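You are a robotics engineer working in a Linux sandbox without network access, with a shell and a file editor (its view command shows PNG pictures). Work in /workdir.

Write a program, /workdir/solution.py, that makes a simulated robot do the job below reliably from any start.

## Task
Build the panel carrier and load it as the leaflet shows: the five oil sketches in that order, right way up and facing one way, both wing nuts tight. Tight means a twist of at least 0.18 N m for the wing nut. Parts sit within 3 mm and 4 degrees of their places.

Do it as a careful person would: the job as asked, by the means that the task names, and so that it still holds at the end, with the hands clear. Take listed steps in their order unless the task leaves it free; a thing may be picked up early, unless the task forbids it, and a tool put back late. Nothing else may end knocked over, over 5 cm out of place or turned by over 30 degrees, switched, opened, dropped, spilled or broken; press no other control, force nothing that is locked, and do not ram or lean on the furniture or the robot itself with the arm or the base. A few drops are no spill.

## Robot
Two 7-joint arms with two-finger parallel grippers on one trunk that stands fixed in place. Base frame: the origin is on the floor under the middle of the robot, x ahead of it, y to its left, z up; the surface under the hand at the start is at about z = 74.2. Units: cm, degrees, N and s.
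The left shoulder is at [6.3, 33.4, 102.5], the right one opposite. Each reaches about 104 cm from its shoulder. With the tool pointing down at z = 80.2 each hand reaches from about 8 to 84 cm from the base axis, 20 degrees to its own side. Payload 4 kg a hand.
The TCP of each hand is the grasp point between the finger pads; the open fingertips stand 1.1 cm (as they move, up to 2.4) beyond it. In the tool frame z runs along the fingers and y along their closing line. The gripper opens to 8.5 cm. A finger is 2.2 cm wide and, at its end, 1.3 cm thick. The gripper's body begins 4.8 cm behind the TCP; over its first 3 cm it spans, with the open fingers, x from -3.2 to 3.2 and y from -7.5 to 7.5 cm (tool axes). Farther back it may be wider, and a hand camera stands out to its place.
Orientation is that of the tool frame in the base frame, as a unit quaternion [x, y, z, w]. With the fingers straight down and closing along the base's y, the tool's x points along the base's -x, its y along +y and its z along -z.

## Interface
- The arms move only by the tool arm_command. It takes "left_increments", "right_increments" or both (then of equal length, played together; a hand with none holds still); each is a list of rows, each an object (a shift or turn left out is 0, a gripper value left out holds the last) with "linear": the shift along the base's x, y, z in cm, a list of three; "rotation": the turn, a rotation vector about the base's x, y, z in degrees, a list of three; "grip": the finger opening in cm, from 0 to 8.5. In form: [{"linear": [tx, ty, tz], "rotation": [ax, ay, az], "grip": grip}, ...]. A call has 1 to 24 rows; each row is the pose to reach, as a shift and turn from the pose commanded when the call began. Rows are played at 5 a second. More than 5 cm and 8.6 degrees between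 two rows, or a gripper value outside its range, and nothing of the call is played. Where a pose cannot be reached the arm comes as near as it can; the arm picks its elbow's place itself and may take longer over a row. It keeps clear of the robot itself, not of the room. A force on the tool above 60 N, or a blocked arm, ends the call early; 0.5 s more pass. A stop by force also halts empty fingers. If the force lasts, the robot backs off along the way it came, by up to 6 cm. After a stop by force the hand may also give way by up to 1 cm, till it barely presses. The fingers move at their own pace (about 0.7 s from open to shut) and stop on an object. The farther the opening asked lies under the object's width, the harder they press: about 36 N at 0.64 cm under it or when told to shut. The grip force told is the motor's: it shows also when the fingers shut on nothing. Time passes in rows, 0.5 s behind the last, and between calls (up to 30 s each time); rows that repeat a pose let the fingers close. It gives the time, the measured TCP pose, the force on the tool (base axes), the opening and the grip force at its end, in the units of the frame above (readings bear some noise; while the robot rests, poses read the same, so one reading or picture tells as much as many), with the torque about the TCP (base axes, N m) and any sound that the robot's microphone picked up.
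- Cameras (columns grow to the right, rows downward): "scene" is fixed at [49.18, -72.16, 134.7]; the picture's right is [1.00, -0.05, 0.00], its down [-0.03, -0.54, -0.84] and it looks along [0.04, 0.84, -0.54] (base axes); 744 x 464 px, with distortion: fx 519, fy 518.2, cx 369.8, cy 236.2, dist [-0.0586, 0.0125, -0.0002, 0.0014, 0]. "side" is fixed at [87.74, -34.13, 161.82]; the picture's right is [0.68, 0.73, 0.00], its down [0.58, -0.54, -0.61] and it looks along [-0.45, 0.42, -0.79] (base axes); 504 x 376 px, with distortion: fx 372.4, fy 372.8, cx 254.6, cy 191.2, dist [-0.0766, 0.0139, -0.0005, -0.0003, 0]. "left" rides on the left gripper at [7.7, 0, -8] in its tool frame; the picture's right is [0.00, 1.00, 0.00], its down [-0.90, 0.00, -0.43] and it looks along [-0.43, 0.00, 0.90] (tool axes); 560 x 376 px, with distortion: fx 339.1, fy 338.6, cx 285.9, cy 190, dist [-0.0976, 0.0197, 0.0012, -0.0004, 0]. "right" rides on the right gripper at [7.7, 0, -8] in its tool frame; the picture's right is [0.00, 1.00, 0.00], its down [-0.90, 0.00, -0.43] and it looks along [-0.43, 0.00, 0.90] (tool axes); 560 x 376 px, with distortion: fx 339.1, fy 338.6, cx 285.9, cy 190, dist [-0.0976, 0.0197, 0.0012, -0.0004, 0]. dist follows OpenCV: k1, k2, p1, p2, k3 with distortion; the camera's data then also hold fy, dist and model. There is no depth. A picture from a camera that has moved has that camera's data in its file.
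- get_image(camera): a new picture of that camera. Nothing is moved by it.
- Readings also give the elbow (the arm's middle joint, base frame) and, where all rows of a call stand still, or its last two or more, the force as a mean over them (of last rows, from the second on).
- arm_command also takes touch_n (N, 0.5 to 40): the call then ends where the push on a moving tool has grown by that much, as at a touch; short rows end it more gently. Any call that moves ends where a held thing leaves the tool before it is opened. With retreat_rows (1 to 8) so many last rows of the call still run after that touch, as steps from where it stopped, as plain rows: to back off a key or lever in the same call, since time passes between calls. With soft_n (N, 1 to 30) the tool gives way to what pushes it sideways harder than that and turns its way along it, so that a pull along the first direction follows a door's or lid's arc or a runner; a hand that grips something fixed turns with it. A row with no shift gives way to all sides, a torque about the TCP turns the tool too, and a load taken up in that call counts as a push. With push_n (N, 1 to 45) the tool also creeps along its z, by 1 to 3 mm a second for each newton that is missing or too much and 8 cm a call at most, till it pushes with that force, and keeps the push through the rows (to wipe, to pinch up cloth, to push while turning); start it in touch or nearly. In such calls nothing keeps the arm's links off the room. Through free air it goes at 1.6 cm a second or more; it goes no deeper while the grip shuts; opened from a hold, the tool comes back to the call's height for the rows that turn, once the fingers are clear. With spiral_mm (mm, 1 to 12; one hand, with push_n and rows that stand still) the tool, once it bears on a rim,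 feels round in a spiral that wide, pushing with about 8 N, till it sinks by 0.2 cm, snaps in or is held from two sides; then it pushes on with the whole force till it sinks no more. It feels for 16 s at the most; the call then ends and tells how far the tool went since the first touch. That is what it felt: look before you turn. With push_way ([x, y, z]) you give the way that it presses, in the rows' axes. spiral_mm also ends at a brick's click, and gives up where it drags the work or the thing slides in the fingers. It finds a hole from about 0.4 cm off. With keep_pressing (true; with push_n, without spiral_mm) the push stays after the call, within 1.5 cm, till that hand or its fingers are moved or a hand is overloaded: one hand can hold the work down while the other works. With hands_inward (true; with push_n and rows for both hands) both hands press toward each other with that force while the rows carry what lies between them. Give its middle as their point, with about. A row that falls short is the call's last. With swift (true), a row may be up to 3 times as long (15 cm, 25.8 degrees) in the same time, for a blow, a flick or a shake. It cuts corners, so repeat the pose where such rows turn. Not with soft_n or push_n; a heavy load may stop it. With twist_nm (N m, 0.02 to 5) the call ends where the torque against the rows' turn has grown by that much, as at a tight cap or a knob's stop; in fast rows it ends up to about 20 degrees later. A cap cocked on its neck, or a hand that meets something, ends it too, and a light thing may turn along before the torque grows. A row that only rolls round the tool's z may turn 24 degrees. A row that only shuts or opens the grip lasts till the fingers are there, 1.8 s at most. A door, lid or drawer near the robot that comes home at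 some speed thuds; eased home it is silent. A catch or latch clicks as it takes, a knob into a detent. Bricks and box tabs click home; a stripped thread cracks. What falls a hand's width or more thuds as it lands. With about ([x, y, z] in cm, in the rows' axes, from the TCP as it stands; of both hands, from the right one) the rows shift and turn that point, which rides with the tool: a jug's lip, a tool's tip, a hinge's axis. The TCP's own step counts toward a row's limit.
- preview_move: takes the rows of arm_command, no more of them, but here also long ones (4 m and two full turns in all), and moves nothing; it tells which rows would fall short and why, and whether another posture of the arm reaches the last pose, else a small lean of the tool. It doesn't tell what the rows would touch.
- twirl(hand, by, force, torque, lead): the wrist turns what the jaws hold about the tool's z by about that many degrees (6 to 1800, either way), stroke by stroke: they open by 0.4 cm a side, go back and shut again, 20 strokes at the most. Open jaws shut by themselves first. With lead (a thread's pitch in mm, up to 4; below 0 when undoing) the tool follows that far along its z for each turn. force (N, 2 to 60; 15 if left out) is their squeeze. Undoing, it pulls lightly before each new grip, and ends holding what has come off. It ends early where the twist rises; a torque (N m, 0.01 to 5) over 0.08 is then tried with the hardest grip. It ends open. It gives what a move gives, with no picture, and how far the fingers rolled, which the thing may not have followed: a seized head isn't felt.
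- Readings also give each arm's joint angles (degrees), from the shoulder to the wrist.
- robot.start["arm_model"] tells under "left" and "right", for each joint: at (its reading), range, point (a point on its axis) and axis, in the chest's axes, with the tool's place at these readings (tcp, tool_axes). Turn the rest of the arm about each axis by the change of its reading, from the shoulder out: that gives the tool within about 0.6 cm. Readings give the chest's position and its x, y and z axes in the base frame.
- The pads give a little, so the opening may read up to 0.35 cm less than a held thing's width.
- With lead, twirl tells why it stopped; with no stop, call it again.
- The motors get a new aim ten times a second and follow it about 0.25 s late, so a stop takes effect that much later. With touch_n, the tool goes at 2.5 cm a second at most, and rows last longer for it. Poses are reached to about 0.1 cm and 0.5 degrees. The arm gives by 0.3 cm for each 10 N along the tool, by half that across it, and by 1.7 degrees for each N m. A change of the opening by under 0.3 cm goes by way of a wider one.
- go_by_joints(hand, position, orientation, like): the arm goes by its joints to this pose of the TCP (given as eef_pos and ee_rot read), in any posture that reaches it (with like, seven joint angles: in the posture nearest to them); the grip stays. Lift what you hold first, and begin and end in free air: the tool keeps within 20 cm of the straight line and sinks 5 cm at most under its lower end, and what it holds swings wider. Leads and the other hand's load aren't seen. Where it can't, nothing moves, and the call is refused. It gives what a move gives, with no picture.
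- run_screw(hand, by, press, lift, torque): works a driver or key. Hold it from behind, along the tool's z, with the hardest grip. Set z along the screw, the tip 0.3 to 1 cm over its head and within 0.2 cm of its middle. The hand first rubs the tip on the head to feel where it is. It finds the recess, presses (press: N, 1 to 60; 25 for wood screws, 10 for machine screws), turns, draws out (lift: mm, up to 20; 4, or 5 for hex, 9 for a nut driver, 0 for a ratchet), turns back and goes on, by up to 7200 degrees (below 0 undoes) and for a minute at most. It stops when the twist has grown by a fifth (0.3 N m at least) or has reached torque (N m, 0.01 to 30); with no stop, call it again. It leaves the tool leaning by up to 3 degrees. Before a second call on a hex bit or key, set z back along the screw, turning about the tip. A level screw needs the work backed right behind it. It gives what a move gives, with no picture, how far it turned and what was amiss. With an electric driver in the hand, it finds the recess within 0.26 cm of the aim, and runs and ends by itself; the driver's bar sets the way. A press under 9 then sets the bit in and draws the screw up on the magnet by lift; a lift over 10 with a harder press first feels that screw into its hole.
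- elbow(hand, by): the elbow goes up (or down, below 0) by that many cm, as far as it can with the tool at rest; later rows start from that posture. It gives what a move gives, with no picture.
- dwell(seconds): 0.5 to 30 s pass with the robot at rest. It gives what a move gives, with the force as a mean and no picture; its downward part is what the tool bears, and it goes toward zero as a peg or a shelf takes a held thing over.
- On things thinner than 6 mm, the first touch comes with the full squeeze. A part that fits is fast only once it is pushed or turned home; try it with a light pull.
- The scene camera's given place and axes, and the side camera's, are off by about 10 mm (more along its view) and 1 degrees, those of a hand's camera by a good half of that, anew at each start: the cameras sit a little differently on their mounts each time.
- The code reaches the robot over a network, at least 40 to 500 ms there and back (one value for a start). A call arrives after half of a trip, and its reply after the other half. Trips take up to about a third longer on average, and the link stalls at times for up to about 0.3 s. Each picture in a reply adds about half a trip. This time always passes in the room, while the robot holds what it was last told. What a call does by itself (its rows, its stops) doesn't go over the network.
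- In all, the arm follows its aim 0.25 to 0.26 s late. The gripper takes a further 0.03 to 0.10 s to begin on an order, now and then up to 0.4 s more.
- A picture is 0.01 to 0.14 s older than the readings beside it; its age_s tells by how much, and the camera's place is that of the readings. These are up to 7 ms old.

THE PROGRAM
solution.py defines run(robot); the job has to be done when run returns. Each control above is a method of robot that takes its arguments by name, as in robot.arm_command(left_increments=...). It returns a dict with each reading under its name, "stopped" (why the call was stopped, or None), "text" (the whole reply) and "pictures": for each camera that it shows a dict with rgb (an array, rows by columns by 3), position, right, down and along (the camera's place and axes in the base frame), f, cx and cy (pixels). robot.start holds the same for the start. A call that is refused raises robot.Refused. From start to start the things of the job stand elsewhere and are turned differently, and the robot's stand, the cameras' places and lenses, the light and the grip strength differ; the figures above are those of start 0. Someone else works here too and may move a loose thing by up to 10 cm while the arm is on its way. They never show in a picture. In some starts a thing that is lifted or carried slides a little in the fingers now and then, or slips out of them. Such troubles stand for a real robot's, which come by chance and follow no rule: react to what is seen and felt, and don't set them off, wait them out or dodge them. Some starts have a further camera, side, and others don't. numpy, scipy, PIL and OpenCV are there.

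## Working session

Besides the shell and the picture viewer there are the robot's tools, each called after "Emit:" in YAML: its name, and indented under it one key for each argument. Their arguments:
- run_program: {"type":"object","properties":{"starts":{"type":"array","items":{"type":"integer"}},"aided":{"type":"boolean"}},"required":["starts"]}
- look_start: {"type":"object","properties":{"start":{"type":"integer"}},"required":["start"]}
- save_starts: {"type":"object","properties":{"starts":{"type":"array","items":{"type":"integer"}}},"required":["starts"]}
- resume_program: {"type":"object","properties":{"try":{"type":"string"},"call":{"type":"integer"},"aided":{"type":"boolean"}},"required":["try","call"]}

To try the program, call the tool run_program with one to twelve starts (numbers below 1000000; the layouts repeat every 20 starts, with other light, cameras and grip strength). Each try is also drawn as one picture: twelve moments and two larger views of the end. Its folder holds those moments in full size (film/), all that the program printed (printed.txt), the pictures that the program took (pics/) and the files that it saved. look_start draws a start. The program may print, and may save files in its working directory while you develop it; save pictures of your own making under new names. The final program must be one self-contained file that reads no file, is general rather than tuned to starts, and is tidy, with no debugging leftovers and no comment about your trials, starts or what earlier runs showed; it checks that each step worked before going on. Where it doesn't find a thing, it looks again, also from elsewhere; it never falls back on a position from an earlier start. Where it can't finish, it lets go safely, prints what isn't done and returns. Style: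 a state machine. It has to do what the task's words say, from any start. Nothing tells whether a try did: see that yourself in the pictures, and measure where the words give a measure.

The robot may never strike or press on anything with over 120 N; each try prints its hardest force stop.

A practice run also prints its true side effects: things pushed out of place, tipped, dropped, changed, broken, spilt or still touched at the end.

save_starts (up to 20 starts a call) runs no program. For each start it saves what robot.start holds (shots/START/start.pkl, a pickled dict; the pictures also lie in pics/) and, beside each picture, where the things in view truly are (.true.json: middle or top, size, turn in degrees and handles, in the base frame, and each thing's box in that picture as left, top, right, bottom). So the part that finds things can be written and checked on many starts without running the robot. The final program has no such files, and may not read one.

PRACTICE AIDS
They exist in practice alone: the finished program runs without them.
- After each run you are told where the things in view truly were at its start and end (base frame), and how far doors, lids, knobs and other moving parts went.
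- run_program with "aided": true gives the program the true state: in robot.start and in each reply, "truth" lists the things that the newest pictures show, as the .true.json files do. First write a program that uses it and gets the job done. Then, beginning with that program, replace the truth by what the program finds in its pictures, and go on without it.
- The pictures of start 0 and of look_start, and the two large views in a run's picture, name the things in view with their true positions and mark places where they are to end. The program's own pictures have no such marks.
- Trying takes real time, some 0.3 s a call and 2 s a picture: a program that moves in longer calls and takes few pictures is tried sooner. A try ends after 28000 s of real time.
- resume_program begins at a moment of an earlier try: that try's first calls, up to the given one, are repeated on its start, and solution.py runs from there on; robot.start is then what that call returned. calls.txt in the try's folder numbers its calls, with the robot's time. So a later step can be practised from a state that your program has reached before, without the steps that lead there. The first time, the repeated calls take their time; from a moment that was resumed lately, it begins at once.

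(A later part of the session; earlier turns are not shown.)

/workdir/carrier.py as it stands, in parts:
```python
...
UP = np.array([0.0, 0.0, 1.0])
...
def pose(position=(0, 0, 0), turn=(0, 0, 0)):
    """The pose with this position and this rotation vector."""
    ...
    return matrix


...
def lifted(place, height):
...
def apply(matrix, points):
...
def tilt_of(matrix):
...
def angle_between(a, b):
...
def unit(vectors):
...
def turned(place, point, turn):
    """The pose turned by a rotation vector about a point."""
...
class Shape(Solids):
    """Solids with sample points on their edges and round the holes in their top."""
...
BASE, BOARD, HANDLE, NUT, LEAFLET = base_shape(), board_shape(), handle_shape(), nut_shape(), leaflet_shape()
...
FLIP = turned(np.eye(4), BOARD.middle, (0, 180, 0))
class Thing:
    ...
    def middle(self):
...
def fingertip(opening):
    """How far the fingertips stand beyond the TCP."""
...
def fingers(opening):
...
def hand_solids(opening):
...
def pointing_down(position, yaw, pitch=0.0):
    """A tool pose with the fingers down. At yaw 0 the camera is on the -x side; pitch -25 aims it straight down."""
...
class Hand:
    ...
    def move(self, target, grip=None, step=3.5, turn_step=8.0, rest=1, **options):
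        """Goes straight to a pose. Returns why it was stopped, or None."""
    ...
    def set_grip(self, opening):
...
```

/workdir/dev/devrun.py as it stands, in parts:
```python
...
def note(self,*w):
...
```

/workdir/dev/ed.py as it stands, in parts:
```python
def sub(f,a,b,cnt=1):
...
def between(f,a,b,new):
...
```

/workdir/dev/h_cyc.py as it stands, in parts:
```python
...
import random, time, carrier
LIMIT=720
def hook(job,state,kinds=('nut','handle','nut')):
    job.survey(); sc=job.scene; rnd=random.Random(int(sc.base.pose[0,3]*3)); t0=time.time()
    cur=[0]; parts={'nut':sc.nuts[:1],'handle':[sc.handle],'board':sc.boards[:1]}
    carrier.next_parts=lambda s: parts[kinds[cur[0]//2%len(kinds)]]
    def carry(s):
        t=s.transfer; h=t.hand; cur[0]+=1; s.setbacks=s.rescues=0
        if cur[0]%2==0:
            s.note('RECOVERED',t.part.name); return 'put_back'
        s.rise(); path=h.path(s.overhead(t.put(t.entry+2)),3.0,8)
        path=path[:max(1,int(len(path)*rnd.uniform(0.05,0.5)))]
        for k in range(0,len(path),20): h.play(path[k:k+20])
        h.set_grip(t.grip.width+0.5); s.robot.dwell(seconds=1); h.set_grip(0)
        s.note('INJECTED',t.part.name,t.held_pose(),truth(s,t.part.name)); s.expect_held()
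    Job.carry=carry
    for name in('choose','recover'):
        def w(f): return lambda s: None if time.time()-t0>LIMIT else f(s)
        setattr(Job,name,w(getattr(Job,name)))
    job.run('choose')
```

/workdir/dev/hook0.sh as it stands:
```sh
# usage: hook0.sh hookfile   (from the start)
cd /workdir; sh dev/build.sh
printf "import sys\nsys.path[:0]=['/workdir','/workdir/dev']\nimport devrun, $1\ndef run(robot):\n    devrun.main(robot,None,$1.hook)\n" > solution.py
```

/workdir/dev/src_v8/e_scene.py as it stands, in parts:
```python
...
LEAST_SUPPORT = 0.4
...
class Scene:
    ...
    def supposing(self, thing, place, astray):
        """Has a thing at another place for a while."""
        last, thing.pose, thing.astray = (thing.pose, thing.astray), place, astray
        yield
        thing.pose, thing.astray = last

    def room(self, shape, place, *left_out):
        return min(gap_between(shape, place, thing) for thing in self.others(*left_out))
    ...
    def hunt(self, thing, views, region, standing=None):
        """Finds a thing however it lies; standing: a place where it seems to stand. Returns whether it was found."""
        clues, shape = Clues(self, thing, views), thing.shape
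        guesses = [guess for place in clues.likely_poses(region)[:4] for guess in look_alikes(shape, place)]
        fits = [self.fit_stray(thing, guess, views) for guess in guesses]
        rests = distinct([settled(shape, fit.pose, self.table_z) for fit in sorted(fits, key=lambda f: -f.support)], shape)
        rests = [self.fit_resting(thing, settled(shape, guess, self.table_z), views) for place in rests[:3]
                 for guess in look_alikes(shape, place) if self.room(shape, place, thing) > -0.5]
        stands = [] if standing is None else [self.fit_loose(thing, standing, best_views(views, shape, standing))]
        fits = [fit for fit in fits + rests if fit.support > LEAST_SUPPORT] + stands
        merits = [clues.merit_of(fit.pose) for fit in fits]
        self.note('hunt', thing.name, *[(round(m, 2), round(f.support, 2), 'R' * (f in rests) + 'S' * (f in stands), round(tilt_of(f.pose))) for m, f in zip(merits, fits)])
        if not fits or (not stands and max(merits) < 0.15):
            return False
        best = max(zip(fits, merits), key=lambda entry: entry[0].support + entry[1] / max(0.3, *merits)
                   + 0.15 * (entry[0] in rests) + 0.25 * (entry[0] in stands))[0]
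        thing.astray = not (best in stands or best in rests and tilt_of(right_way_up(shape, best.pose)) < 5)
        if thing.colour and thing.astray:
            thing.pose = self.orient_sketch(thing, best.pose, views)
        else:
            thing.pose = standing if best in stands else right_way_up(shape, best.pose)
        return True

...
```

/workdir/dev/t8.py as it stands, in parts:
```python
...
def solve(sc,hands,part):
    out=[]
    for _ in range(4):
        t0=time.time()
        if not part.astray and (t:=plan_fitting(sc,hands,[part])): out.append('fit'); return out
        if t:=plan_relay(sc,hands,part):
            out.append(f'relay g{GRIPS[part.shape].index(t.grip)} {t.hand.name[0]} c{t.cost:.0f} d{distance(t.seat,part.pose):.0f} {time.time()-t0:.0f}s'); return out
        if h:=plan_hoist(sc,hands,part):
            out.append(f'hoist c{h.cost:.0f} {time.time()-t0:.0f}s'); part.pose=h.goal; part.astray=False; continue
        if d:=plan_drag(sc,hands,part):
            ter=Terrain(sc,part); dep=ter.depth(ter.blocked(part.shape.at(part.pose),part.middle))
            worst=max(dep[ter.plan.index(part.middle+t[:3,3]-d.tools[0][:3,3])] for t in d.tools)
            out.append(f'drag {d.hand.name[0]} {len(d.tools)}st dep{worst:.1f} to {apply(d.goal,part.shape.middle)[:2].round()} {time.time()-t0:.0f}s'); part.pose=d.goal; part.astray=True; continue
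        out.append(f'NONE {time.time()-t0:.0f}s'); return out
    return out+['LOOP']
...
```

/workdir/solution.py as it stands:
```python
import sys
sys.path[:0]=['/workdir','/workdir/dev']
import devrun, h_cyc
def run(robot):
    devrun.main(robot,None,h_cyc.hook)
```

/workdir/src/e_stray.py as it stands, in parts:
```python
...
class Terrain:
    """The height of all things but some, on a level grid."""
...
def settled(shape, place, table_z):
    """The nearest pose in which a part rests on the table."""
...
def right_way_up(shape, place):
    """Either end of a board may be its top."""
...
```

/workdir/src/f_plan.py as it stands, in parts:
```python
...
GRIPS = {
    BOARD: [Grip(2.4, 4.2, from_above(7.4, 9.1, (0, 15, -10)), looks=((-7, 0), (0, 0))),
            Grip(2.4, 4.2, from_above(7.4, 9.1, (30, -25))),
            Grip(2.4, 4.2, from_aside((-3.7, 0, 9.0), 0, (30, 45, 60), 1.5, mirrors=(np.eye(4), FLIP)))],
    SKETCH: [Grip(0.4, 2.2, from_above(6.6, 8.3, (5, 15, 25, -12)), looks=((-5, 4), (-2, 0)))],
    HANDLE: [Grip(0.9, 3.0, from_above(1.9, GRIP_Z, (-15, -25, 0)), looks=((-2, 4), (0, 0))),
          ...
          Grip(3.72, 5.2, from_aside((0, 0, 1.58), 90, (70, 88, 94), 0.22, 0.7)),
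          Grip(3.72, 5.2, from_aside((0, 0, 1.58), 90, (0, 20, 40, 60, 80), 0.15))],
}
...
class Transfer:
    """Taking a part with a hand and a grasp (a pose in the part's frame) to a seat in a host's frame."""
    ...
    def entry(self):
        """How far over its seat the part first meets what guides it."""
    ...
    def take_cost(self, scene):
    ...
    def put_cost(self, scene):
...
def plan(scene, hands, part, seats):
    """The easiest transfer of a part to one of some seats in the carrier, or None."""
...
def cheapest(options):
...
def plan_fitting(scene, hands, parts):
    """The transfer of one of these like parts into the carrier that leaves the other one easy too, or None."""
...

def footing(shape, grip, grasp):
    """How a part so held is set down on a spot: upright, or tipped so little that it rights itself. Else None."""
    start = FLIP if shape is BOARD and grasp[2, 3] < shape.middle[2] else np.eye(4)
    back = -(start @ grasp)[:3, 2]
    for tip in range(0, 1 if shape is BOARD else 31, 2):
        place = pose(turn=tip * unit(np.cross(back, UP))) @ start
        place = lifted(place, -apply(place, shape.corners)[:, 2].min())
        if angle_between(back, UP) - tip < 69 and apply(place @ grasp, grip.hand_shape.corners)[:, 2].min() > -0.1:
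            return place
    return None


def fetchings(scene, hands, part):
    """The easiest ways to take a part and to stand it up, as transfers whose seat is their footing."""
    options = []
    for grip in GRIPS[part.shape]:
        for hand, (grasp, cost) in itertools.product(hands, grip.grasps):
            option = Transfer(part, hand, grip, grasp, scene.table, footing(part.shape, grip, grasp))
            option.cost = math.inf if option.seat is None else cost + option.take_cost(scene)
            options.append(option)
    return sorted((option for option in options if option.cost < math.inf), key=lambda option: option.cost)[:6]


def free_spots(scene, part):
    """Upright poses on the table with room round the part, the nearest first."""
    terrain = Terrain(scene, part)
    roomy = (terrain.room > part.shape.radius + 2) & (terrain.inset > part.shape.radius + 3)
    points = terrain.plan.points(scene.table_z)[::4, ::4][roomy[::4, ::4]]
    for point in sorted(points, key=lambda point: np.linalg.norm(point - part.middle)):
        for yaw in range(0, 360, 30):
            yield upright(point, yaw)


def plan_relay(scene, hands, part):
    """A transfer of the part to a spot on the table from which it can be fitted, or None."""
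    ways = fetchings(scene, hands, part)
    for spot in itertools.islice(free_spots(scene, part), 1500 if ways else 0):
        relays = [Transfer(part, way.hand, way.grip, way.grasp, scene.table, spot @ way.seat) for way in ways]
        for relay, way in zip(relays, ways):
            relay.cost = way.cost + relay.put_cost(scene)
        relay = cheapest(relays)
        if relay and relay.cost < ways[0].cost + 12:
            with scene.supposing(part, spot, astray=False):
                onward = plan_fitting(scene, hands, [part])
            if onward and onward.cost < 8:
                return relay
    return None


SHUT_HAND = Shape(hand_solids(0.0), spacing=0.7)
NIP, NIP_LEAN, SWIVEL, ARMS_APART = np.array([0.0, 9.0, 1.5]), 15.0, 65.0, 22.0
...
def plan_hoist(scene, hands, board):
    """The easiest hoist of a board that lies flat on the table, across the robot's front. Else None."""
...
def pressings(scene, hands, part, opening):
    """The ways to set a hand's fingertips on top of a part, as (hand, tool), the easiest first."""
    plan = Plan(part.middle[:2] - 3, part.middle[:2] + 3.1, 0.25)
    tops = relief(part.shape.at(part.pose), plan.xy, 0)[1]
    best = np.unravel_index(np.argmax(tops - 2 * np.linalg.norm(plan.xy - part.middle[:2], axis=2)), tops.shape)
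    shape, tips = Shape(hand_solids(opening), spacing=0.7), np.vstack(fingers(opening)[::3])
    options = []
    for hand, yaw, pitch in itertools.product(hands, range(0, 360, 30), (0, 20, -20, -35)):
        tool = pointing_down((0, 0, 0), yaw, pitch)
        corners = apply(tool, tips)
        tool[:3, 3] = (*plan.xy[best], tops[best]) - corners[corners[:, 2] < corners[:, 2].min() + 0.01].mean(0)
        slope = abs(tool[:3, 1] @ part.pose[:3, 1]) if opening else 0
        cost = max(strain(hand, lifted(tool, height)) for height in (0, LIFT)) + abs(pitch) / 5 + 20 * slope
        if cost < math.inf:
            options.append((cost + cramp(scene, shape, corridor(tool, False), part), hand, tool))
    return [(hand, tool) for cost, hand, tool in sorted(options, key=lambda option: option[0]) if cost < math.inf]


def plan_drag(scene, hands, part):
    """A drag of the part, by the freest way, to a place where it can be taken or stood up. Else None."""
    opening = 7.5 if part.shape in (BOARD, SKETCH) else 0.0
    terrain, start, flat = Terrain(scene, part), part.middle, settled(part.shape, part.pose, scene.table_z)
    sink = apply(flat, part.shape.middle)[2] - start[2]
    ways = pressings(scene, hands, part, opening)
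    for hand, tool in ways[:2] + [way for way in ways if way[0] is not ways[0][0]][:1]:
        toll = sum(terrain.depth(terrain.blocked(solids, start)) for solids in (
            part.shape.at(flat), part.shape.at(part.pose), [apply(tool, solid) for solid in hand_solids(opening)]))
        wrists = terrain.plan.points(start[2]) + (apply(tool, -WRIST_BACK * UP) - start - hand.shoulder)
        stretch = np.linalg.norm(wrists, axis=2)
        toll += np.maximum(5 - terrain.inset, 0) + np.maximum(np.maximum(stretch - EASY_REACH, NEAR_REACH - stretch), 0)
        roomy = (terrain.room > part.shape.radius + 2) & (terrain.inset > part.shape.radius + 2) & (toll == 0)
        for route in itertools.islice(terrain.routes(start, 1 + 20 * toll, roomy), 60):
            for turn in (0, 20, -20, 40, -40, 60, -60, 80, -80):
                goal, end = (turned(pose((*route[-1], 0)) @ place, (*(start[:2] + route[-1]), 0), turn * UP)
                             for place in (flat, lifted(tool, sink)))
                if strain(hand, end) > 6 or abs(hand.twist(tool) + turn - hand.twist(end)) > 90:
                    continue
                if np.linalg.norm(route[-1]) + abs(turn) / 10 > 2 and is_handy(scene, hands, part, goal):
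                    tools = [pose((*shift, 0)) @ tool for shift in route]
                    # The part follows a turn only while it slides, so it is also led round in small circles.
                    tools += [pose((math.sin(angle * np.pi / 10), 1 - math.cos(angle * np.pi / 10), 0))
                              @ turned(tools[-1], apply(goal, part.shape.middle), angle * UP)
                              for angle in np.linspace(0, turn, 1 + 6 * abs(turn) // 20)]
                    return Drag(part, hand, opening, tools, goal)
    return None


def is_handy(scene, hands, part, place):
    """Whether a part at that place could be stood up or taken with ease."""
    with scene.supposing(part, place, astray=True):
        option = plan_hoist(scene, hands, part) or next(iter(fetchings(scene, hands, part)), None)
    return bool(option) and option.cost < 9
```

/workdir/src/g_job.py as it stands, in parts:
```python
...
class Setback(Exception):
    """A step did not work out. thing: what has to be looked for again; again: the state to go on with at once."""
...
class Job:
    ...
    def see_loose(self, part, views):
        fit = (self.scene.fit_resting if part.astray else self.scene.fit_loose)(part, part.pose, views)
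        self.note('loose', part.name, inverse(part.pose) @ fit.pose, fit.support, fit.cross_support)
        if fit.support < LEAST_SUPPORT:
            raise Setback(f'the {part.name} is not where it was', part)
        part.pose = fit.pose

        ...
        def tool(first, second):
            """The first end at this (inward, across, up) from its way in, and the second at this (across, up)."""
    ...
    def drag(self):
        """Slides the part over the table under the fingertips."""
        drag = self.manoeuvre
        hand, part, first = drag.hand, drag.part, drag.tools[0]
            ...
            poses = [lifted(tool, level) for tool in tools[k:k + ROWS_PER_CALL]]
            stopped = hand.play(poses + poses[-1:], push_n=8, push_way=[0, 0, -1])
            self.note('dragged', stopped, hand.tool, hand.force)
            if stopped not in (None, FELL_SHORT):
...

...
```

View /workdir/view/a.png

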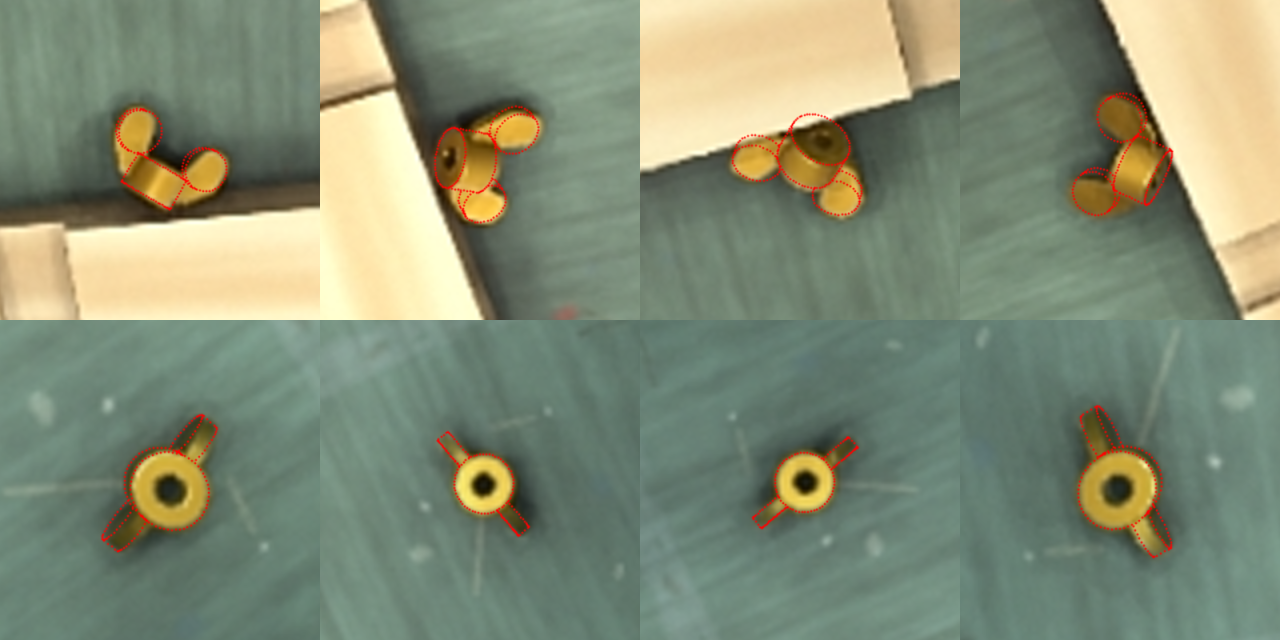

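```bash
cd /workdir/dev; python - <<'EOF'
from ed import *
sub('f_plan.py',"(0, 20, 40, 60, 80), 0.15))],","(0, 20, 40, 60, 80, 110, 125, 150, 170), 0.15))],")
between('f_plan.py',"def footing(","def free_spots",'''def footing(shape, grip, grasp):
    """How a part so held is set down on a spot, or None.

    It is set upright, or tipped so little that it rights itself. A nut that cannot be is left to fall on its side.
    """
    start = FLIP if shape is BOARD and grasp[2, 3] < shape.middle[2] else np.eye(4)
    back = -(start @ grasp)[:3, 2]
    for tip in [*range(0, 1 if shape is BOARD else 31, 2), *range(120, 151 if shape is NUT else 0, 10)]:
        place = pose(turn=tip * unit(np.cross(back, UP))) @ start
        place = lifted(place, -apply(place, shape.corners)[:, 2].min())
        if abs(angle_between(back, UP) - tip) < 69 and apply(place @ grasp, grip.hand_shape.corners)[:, 2].min() > -0.1:
            return place
    return None


def fetchings(scene, hands, part):
    """The ways to take a part and to set it down, as transfers whose seat is their footing."""
    for grip in GRIPS[part.shape]:
        for hand, (grasp, cost) in itertools.product(hands, grip.grasps):
            option = Transfer(part, hand, grip, grasp, scene.table, np.eye(4))
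            option.cost = cost + option.take_cost(scene)
            option.seat = footing(part.shape, grip, grasp) if option.cost < math.inf else None
            if option.seat is not None:
                option.cost += 0 if stands(part.shape, option.seat, 45) else 20
                yield option


def is_handy(scene, hands, part, place):
    """Whether a part that rests at a place could with ease be fitted or, if it does not stand there, be stood up."""
    with scene.supposing(part, right_way_up(part.shape, place), astray=not stands(part.shape, place)):
        if not part.astray:
            options = [plan_fitting(scene, hands, [part])]
        else:
            options = itertools.chain([plan_hoist(scene, hands, part)], fetchings(scene, hands, part))
        return any(option and option.cost < 9 for option in options)


''')
between('f_plan.py',"def plan_relay(","SHUT_HAND = ",'''def plan_relay(scene, hands, part):
    """A transfer of the part to a spot on the table where it is handy, or None."""
    ways = sorted(fetchings(scene, hands, part), key=lambda way: way.cost)[:6]
    for spot in itertools.islice(free_spots(scene, part), 1500 if ways else 0):
        relays = [Transfer(part, way.hand, way.grip, way.grasp, scene.table, spot @ way.seat) for way in ways]
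        for relay, way in zip(relays, ways):
            relay.cost = way.cost + relay.put_cost(scene)
        relay = cheapest(relays)
        if relay and relay.cost < ways[0].cost + 12:
            if is_handy(scene, hands, part, settled(part.shape, relay.seat, scene.table_z)):
                return relay
    return None


''')
s=open('/workdir/src/f_plan.py').read(); i=s.rindex("\n\ndef is_handy"); open('/workdir/src/f_plan.py','w').write(s[:i])
sub('f_plan.py',"tops - 2 * np.linalg.norm","tops - 0.3 * np.linalg.norm")
sub('f_plan.py',"    shape, tips = Shape(hand_solids(opening), spacing=0.7), np.vstack(fingers(opening)[::3])\n    options = []\n","    shape, options = Shape(hand_solids(opening), spacing=0.7), []\n")
sub('f_plan.py',"""        tool = pointing_down((0, 0, 0), yaw, pitch)
        corners = apply(tool, tips)
        tool[:3, 3] = (*plan.xy[best], tops[best]) - corners[corners[:, 2] < corners[:, 2].min() + 0.01].mean(0)
""","""        tool = pointing_down((*plan.xy[best], tops[best]), yaw, pitch) @ pose(-fingertip(opening) * UP)
""")
sub('f_plan.py',"""    terrain, start, flat = Terrain(scene, part), part.middle, settled(part.shape, part.pose, scene.table_z)
""","""    terrain, start, flat = Terrain(scene, part), part.middle, settled(part.shape, part.pose, scene.table_z)
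    if part.shape is NUT and tilt_of(flat) > 170:
        flat = settled(NUT, flat @ turned(np.eye(4), NUT.middle, (60, 0, 0)), scene.table_z)
""")
sub('f_plan.py',"1 + 20 * toll, roomy), 60)","1 + 20 * toll, roomy), 40)")
sub('g_job.py',"push_n=8, push_way=[0, 0, -1])\n            self.note('dragged'","push_n=4 if part.shape is NUT else 8, push_way=[0, 0, -1])\n            self.note('dragged'")
sub('g_job.py',"""        if fit.support < LEAST_SUPPORT:
            raise Setback(f'the {part.name} is not where it was', part)""","""        if fit.support < LEAST_SUPPORT - 0.1 * part.astray:
            raise Setback(f'the {part.name} is not where it was', part)""")
sub('e_scene.py',"fits + rests if fit.support > LEAST_SUPPORT] + stands","fits + rests if fit.support > LEAST_SUPPORT - 0.05] + spots")
sub('e_scene.py',"        stands = [] if standing is None","        spots = [] if standing is None")
sub('e_scene.py',"'S' * (f in stands)","'S' * (f in spots)")
sub('e_scene.py',"(not stands and max","(not spots and max")
sub('e_scene.py',"(entry[0] in stands))","(entry[0] in spots))")
sub('e_scene.py',"not (best in stands or best in rests and tilt_of(right_way_up(shape, best.pose)) < 5)","not (best in spots or best in rests and stands(shape, best.pose))")
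sub('e_scene.py',"standing if best in stands else","standing if best in spots else")
s=open('/workdir/src/e_stray.py').read().rstrip('\n')+'''


def stands(shape, place, within=5):
    return tilt_of(right_way_up(shape, place)) < within
'''
open('/workdir/src/e_stray.py','w').write(s)
sub('e_scene.py',"""        yield
        thing.pose, thing.astray = last
""","""        try:
            yield
        finally:
            thing.pose, thing.astray = last
""")
s=open('t8.py').read()
s=s.replace("""{time.time()-t0:.0f}s'); return out
        if h""","""{time.time()-t0:.0f}s'); part.pose=right_way_up(part.shape,settled(part.shape,t.seat,74.2)); part.astray=not stands(part.shape,part.pose); continue
        if h""").replace("part.pose=d.goal; part.astray=True","part.pose=d.goal; part.astray=not stands(part.shape,d.goal)").replace("'unut':","'dnut':(NUT,(0,1e-6,1)),'unut':").replace("for _ in range(4)","for _ in range(5)")
open('t8.py','w').write(s)
EOF
grep -n "stands" ../src/e_scene.py | cut -c1-140; sh build.sh;  (timeout 400 sh -c "python t8.py dnut 0 1 2 3 4 5 6 7 8 9" > /tmp/a.txt 2>&1 &  timeout 400 sh -c "python t8.py nut 0 1 3 5 6 7 8; python t8.py unut 1 4 6 7" > /tmp/b.txt 2>&1; wait); cat /tmp/a.txt; echo; cat /tmp/b.txt
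```

```text
3:# ---------------------------------------------------------------- what stands where
227:        thing.astray = not (best in spots or best in rests and stands(shape, best.pose))
0 [53.  5.] room5.0 relay g5 l c29 d3 26s | relay g4 r c7 d0 4s | fit
1 [53.  3.] room0.6 drag l 24st dep0.0 to [54.  5.] 7s | relay g4 l c7 d3 2s | fit
2 [49. 11.] room5.0 relay g5 r c28 d1 5s | relay g4 r c7 d0 3s | fit
3 [57.  7.] room5.0 relay g5 l c30 d2 14s | relay g4 r c11 d3 14s | fit
4 [52. 14.] room2.9 relay g5 l c27 d6 21s | relay g4 l c9 d0 4s | fit
5 [ 46. -12.] room3.0 relay g5 l c52 d6 24s | relay g4 l c19 d3 17s | fit
6 [ 40. -12.] room0.2 drag r 15st dep0.7 to [ 45. -14.] 3s | relay g4 r c9 d4 7s | fit
7 [56.  5.] room1.9 drag l 13st dep0.0 to [60.  3.] 25s | relay g4 r c13 d1 2s | fit
8 [63. -9.] room1.1 relay g5 l c42 d4 2s | relay g4 r c8 d9 57s | fit
9 [66.  7.] room4.1 relay g5 l c27 d2 6s | relay g4 r c8 d3 9s | fit

0 [53.  5.] room5.0 relay g4 r c8 d1 4s | fit
1 [53.  3.] room0.5 drag l 24st dep0.7 to [54.  5.] 9s | relay g4 l c7 d3 3s | fit
3 [57.  7.] room5.0 relay g5 l c27 d2 2s | relay g4 l c6 d0 5s | fit
5 [ 46. -12.] room2.9 relay g4 l c33 d12 24s | fit
6 [ 40. -18.] room0.9 relay g4 l c29 d5 3s | fit
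7 [56.  5.] room1.9 drag l 13st dep0.0 to [60.  3.] 32s | relay g4 r c13 d1 2s | fit
8 [63. -9.] room0.7 relay g5 r c48 d3 2s | relay g4 l c7 d0 4s | fit
1 [53.  3.] room0.5 relay g1 l c14 d4 8s | fit
4 [52. 14.] room2.9 relay g5 l c11 d3 14s | fit
6 [ 40. -12.] room0.2 drag l 22st dep0.7 to [45. -3.] 7s | fit
7 [56.  5.] room1.9 relay g3 l c5 d3 10s | fit
```

```bash
cd /workdir/dev; python - <<'EOF'
s=open('h_cyc.py').read()
s=s.replace("kinds=('nut','handle','nut')","kinds=('nut',)").replace("""        if cur[0]%2==0:
            s.note('RECOVERED',t.part.name); return 'put_back'
""","""        s.note('RECOVERED',t.part.name)
""").replace("h.set_grip(t.grip.width+0.5)","h.move(h.tool@pose(turn=(rnd.uniform(-14,14),rnd.uniform(-14,14),0))); h.set_grip(t.grip.width+0.5)").replace("rnd.uniform(0.05,0.5)","rnd.uniform(0.02,0.25)").replace("LIMIT=720","LIMIT=700")
open('h_cyc.py','w').write(s)
EOF
sh hook0.sh h_cyc; timeout 250 python -u mock.py 0.03 5 | tail -3
```

```text
gauge: the red left the fingers
The carrier is built and loaded, and both nuts are tight.
5 369 {'survey': 1, 'choose': 13, 'pick': 12, 'lift': 11, 'carry': 11, 'thread_board': 2, 'seat': 8, 'release': 8, 'check': 8, 'recover': 2, 'search': 2, 'gauge': 7, 'insert': 6, 'start_nut': 2, 'straddle': 4, 'stroke': 12, 'finish': 1}
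```

Emit:
run_program:
  starts: [15,29]
  aided: true

```text
start 15: the program ran to its end; ended at 656 s after 211 calls; force stops 0; side effects: none; picture: runs/056_start15/film.png
truly, at the start (base frame, cm): carrier base middle [46.5, -4.1, 81.3], turned 88.0 degrees; grooved end board middle [43.1, 11.2, 79.6], turned 82.0 degrees; grooved end board middle [54.5, 19.7, 79.6], turned -68.0 degrees; purple oil sketch middle [54.5, -34.8, 79.8], turned -106.0 degrees; blue oil sketch middle [65.3, -38.0, 79.8], turned -106.0 degrees; green oil sketch middle [49.1, -33.3, 79.8], turned -106.0 degrees; yellow oil sketch middle [70.6, -39.5, 79.8], turned -106.0 degrees; red oil sketch middle [59.9, -36.4, 79.8], turned -106.0 degrees; carrying handle middle [68.2, 11.7, 76.7], turned 90.0 degrees; wing nut middle [67.6, -21.2, 75.3], turned -147.0 degrees; wing nut middle [58.1, -22.7, 75.3], turned -118.0 degrees; slotted drying stand middle [59.9, -36.4, 75.4], turned -106.0 degrees
truly, at the end (base frame, cm): carrier base middle [46.5, -4.1, 81.3], turned 88.0 degrees; grooved end board middle [43.1, 11.2, 79.6], turned 82.0 degrees; grooved end board middle [54.5, 19.7, 79.6], turned -68.0 degrees; purple oil sketch middle [54.5, -34.8, 79.8], turned -106.0 degrees; blue oil sketch middle [65.3, -38.0, 79.8], turned -106.0 degrees; green oil sketch middle [49.1, -33.3, 79.8], turned -106.0 degrees; yellow oil sketch middle [70.6, -39.5, 79.8], turned -106.0 degrees; red oil sketch middle [59.9, -36.4, 79.8], turned -106.0 degrees; carrying handle middle [68.2, 11.7, 76.7], turned 90.0 degrees; wing nut middle [67.6, -21.2, 75.3], turned -147.0 degrees; wing nut middle [55.2, -21.0, 75.0], turned 168.0 degrees
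carry: the nut left the fingers
Not done: board not fitted, board not fitted, handle not fitted, red not fitted, yellow not fitted, green not fitted, blue not fitted, purple not fitted, nut not fitted, nut not fitted

start 29: the program ran to its end; ended at 737 s after 271 calls; force stops 0; side effects: none; picture: runs/056_start29/film.png
truly, at the start (base frame, cm): carrier base middle [44.8, -2.8, 81.3], turned -85.0 degrees; grooved end board middle [52.7, 23.2, 79.6], turned 83.0 degrees; grooved end board middle [41.1, 32.4, 79.6], turned -101.0 degrees; purple oil sketch middle [46.9, -29.3, 79.8], turned -91.0 degrees; blue oil sketch middle [58.1, -29.5, 79.8], turned -91.0 degrees; green oil sketch middle [41.3, -29.2, 79.8], turned -91.0 degrees; yellow oil sketch middle [63.7, -29.6, 79.8], turned -91.0 degrees; red oil sketch middle [52.5, -29.4, 79.8], turned -91.0 degrees; carrying handle middle [67.0, 17.3, 76.7], turned 92.0 degrees; wing nut middle [57.8, 5.0, 75.3], turned -108.0 degrees; wing nut middle [60.3, -2.1, 75.3], turned 50.0 degrees; slotted drying stand middle [52.5, -29.4, 75.4], turned -91.0 degrees
truly, at the end (base frame, cm): carrier base middle [44.8, -2.8, 81.3], turned -85.0 degrees; grooved end board middle [52.7, 23.2, 79.6], turned 83.0 degrees; grooved end board middle [41.1, 32.4, 79.6], turned -101.0 degrees; purple oil sketch middle [46.9, -29.3, 79.8], turned -91.0 degrees; blue oil sketch middle [58.1, -29.5, 79.8], turned -91.0 degrees; green oil sketch middle [41.3, -29.2, 79.8], turned -91.0 degrees; yellow oil sketch middle [63.7, -29.6, 79.8], turned -91.0 degrees; red oil sketch middle [52.5, -29.4, 79.8], turned -91.0 degrees; carrying handle middle [67.0, 17.4, 76.7], turned 92.0 degrees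; wing nut middle [57.8, 4.9, 75.3], turned -107.0 degrees; wing nut middle [64.1, -11.2, 75.3], turned -174.0 degrees; leaflet middle [85.8, 7.4, 87.5], turned -83.0 degrees; slotted drying stand middle [52.5, -29.4, 75.4], turned -91.0 degrees
carry: the nut left the fingers
carry: the nut left the fingers
carry: the nut left the fingers
```

```bash
cd /workdir; for r in 056_start15 056_start29; do grep -E "INJ|RECOV|SETB|search|drag |dragged|hoist |transfer|gripped|FELL|Trace|Error|== (surv|end)" runs/$r/log.txt | grep -v -E "== (search|drag)" | cut -c1-190; echo; done
```

```text
0 p0 == survey t=0 real=0
30 p14 transfer nut right [58.25 -22.69 74.19 | 0.0 0.0 61.9] [-8.62 0.00 13.16 | 0.0 0.0 40.0] [0.00 -0.00 3.53 | -180.0 0.0 0.0] 14.28
42 p16 gripped None 0.39 40.50 [0.05 -0.09 0.01 | 0.1 -0.0 -0.0]
44 p17 RECOVERED nut
51 p18 INJECTED nut [56.62 -21.29 92.25 | 5.5 2.2 68.9] [([67.6, -21.2, 75.3], -147.0, 0), ([54.4, -21.0, 75.0], -96.0, 90)]
51 p18 SETBACK carry the nut left the fingers
61 p22 search nut [55.60 -21.12 74.98 | 79.4 -68.2 -86.2] [ 54.49 -20.96  74.95] astray 
61 p22 drag nut right [54.74 -20.96 78.19 | 155.9 90.0 -0.0] [55.24 -21.21 78.19 | -177.3 31.3 0.0] 27
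66 p22 dragged None [54.68 -20.57 78.16 | -178.0 -25.8 -0.8] [ 1.  -1.   4.3]
67 p22 dragged None [55.24 -21.06 78.15 | -177.0 30.4 0.7] [1.7 1.  4.6]
77 p26 search nut [55.76 -21.37 74.99 | -33.2 123.7 125.5] [ 55.48 -20.28  74.96] astray 
77 p26 drag nut right [55.48 -20.53 78.19 | 155.9 90.0 -0.0] [55.39 -21.22 78.19 | 169.1 61.6 -0.0] 9
81 p26 dragged None [55.54 -21.13 78.19 | -168.9 -61.9 0.1] [1.8 0.  4.1]
91 p30 search nut [55.73 -21.97 75.01 | -91.0 -9.5 -16.7] [ 55.82 -20.86  74.99] astray 
91 p30 drag nut right [55.82 -21.11 78.23 | 155.9 90.0 -0.0] [55.04 -21.09 78.23 | 169.1 61.6 -0.0] 9
96 p30 dragged None [55.16 -20.99 78.19 | 169.1 61.5 -0.1] [1.8 0.3 3.6]
106 p34 search nut [54.40 -21.46 74.96 | -84.3 32.1 -4.9] [ 54.86 -20.44  74.95] astray 
106 p34 drag nut right [54.86 -20.69 78.17 | 155.9 90.0 -0.0] [55.64 -21.38 78.17 | 137.9 115.7 -0.0] 9
111 p34 dragged None [55.72 -21.36 78.16 | -137.6 -115.8 -0.3] [-0.7  0.1  6. ]
121 p38 search nut [55.69 -22.32 74.98 | -5.9 117.9 110.9] [ 55.89 -21.22  74.94] astray 
121 p38 drag nut right [55.89 -21.47 78.18 | 155.9 90.0 -0.0] [55.10 -20.76 78.18 | 169.1 61.6 -0.0] 9
126 p38 dragged None [55.28 -20.59 78.17 | -168.9 -61.3 -0.3] [0.1 1.6 2.9]
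136 p42 search nut [54.92 -21.32 74.99 | 13.4 109.1 97.8] [ 55.49 -20.36  74.96] astray 
136 p42 drag nut right [55.49 -20.61 78.17 | 155.9 90.0 -0.0] [55.58 -21.29 78.17 | 137.9 115.7 -0.0] 9
141 p42 dragged None [55.59 -21.27 78.18 | 137.6 115.7 0.3] [-1.1  0.9  4.2]
151 p46 search nut [55.20 -22.29 75.00 | -91.3 -5.0 -21.2] [ 55.4  -21.18  74.98] astray 
151 p46 drag nut right [55.40 -21.43 78.21 | 155.9 90.0 -0.0] [55.32 -20.72 78.21 | 169.1 61.6 -0.0] 9
156 p46 dragged None [55.43 -20.53 78.14 | 169.0 61.8 0.5] [ 0.6 -0.4  3. ]
166 p50 search nut [54.90 -21.19 75.00 | 12.9 108.8 98.4] [ 55.47 -20.23  74.97] astray 
166 p50 drag nut right [55.47 -20.48 78.19 | 155.9 90.0 -0.0] [55.56 -21.16 78.19 | 137.9 115.7 -0.0] 9
171 p50 dragged None [55.49 -21.03 78.18 | -137.9 -115.3 -0.1] [-0.1  0.5  4.6]
181 p54 search nut [55.04 -21.97 75.03 | -5.5 116.9 110.6] [ 55.26 -20.87  75.  ] astray 
181 p54 drag nut right [55.26 -21.12 78.23 | 155.9 90.0 -0.0] [55.09 -21.06 78.23 | 177.3 31.3 -0.0] 14
186 p54 dragged None [55.23 -20.89 78.18 | -177.1 -31.5 -0.7] [0.7 2.4 4. ]
196 p58 search nut [54.49 -21.35 75.03 | -91.5 28.2 -53.6] [ 55.37 -20.66  75.01] astray 
196 p58 drag nut right [55.12 -20.66 78.22 | 155.9 90.0 -0.0] [55.18 -20.82 78.22 | 115.7 137.9 -0.0] 14
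200 p58 dragged None [55.24 -20.52 78.18 | 115.3 137.9 -0.1] [-1.6  1.4  4.3]
210 p62 search nut [55.10 -22.09 75.00 | -91.3 -3.8 -22.4] [ 55.33 -20.99  74.99] astray 
211 p62 == end t=656 real=743

0 p0 == survey t=0 real=0
30 p14 transfer nut right [60.45 -2.11 74.22 | 0.0 0.0 50.4] [-8.62 0.00 13.16 | -0.0 -0.0 -130.0] [0.00 -0.00 3.53 | -180.0 0.0 0.0] 0.67
42 p16 gripped None 0.39 39.10 [0.07 0.06 -0.03 | 0.2 -0.0 0.1]
44 p17 RECOVERED nut
51 p18 INJECTED nut [59.82 -0.97 92.36 | -0.9 -16.4 57.3] [([57.8, 5.0, 75.3], -108.0, 0), ([68.4, 6.0, 75.3], 17.0, 0)]
51 p18 SETBACK carry the nut left the fingers
61 p22 search nut [68.50 6.06 74.22 | 0.0 0.0 17.1] [68.5   6.06 75.34]  
61 p22 transfer nut right [68.50 6.06 74.22 | 0.0 0.0 17.1] [69.40 2.60 74.22 | 0.0 0.0 0.0] [-0.00 -1.31 3.14 | -104.1 -104.1 -37.9] 15.53
72 p24 gripped None 3.69 43.00 [0.12 0.09 0.01 | -0.1 0.0 0.0]
90 p28 search nut [69.46 2.92 74.22 | 0.0 0.0 180.0] [69.46  2.92 75.34]  
90 p28 transfer nut left [69.46 2.92 74.22 | 0.0 0.0 180.0] [-8.62 0.00 13.16 | 0.0 0.0 -30.0] [-0.00 0.00 3.53 | 0.0 180.0 0.0] 4.37
100 p30 gripped None 0.40 39.50 [0.12 -0.05 -0.02 | -0.2 -0.2 0.0]
102 p31 RECOVERED nut
109 p32 INJECTED nut [64.52 3.71 92.54 | 22.5 4.5 -163.1] [([57.8, 5.0, 75.3], -108.0, 0), ([73.9, 6.1, 75.3], -13.0, 0)]
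109 p32 SETBACK carry the nut left the fingers
119 p36 search nut [73.98 6.09 74.22 | 0.0 0.0 167.0] [73.98  6.09 75.34]  
119 p36 transfer nut left [73.98 6.09 74.22 | 0.0 0.0 167.0] [69.40 2.60 74.22 | 0.0 0.0 60.0] [0.44 0.30 3.68 | 166.1 52.4 -21.9] 5.27
129 p38 gripped None 0.40 39.10 [-0.05 0.03 0.00 | 0.1 -0.2 -0.1]
147 p42 search nut [69.41 2.87 74.22 | 0.0 0.0 94.9] [69.41  2.87 75.34]  
147 p42 transfer nut left [69.41 2.87 74.22 | 0.0 0.0 94.9] [-8.62 0.00 13.16 | 0.0 0.0 -30.0] [-0.00 0.00 3.53 | 0.0 180.0 0.0] 4.38
157 p44 gripped None 0.40 39.20 [0.09 0.00 -0.05 | 0.1 0.0 0.3]
159 p45 RECOVERED nut
166 p46 INJECTED nut [68.79 3.39 92.38 | -6.7 -17.0 103.7] [([57.8, 5.0, 75.3], -108.0, 0), ([60.2, 10.5, 74.9], -130.0, 118)]
166 p46 SETBACK carry the nut left the fingers
176 p50 search nut [61.10 9.87 75.44 | 57.4 -122.8 -74.5] [60.34 10.5  74.92] astray far
184 p54 search nut [61.10 9.87 75.43 | 57.7 -122.5 -74.3] [60.34 10.5  74.91] astray 
184 p54 transfer nut left [61.10 9.87 75.43 | 57.7 -122.5 -74.3] [61.00 11.00 75.51 | 116.8 -31.3 -18.1] [0.00 1.91 0.89 | 54.3 54.3 -77.6] 50.33
194 p56 gripped None 3.70 42.20 [-0.07 0.03 -0.06 | -0.2 0.1 0.1]
210 p60 search nut [59.11 7.21 76.45 | -164.2 43.2 -3.4] [59.21  7.39 75.34] astray 
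210 p60 transfer nut left [59.11 7.21 76.45 | -164.2 43.2 -3.4] [63.80 2.60 76.06 | 140.0 -0.0 0.0] [0.00 0.35 -0.42 | 7.9 -7.9 89.8] 29.48
220 p62 gripped None 3.67 42.10 [-0.13 -0.11 0.09 | -0.0 -0.3 -0.1]
236 p66 search nut [64.37 -1.64 75.10 | -97.2 8.4 12.9] [64.29 -0.53 74.95] astray 
236 p66 drag nut right [64.29 -0.78 78.22 | 173.9 46.6 -0.0] [63.68 -0.77 78.22 | 163.1 76.1 -0.0] 9
241 p66 dragged None [63.71 -0.57 78.21 | 162.9 76.0 0.5] [1.1 1.  4.1]
251 p70 search nut [63.71 -1.10 75.07 | 9.6 -117.6 -105.9] [63.32 -0.05 74.99] astray 
251 p70 transfer nut left [63.71 -1.10 75.07 | 9.6 -117.6 -105.9] [63.80 -11.40 74.59 | 26.0 -0.0 0.0] [0.00 1.91 0.74 | 66.3 -66.3 71.1] 11.66
262 p72 gripped None 3.71 42.00 [0.03 -0.07 -0.04 | -0.0 0.2 -0.1]
271 p72 == end t=737 real=832
```

```bash
cd /workdir; ls; ls dev; wc -l src/*.py; cat dev/final.sh dev/usedev.sh dev/build.sh dev/hook0.sh
```

```text
__pycache__
carrier.py
dev
pics
runs
shots
solution.py
src
start0
view
__pycache__
build.sh
cal0.py
cal1.py
col.py
col2.py
cue1.py
dbg.py
devrun.py
dims.py
dims1.py
ed.py
f_job_old.py
face1.py
face2.py
final.sh
find1.py
find2.py
find3.py
find4.py
find5.py
h_a.py
h_b.py
h_c.py
h_cyc.py
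h_drop.py
h_inj.py
h_ins.py
h_push.py
h_r1.py
h_r2.py
h_r3.py
h_sw.py
h_sw2.py
h_sw3.py
heldtruth.py
hook.sh
hook0.sh
hunt0.py
hunt1.py
hunt2.py
hunt3.py
hx.py
ins.py
insres.py
leaf1.py
log.sh
lost.py
lv.py
m.py
meas0.py
mock.py
mont.py
pickfit.py
plan1.py
plat.py
plat2.py
reach.py
slide1.py
slide2.py
slide3.py
slide4.py
slide5.py
src_v1
src_v2
src_v3
src_v4
src_v5
src_v6
src_v7
src_v8
survey_solution.py
sv0.pkl
sv1.pkl
sv10.pkl
sv11.pkl
sv12.pkl
sv14.pkl
sv15.pkl
sv16.pkl
sv17.pkl
sv19.pkl
sv2.pkl
sv3.pkl
sv4.pkl
sv6.pkl
sv8.pkl
t1.py
t2.py
t3.py
t4.py
t5.py
t6.py
t7.py
t8.py
t9.py
tight.py
tr.py
truth.py
u1.py
u2.py
u3.py
usedev.sh
y1.py
yerr.py
yerr2.py
z1.py
   210 src/a_geometry.py
    98 src/b_parts.py
   423 src/c_vision.py
   183 src/d_hand.py
   256 src/e_scene.py
   159 src/e_stray.py
   384 src/f_plan.py
   718 src/g_job.py
  2431 total
cd /workdir; cat src/[a-z]_*.py | grep -v 'self\.note(' > solution.py; python -m py_compile solution.py && wc -l solution.py
cd /workdir; sh dev/build.sh; printf "import sys\nsys.path.insert(0,'/workdir/dev')\nimport devrun\ndef run(robot):\n    devrun.main(robot)\n" > solution.py
cd /workdir; cat src/[a-z]_*.py > carrier.py
# usage: hook0.sh hookfile   (from the start)
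cd /workdir; sh dev/build.sh
printf "import sys\nsys.path[:0]=['/workdir','/workdir/dev']\nimport devrun, $1\ndef run(robot):\n    devrun.main(robot,None,$1.hook)\n" > solution.py
```

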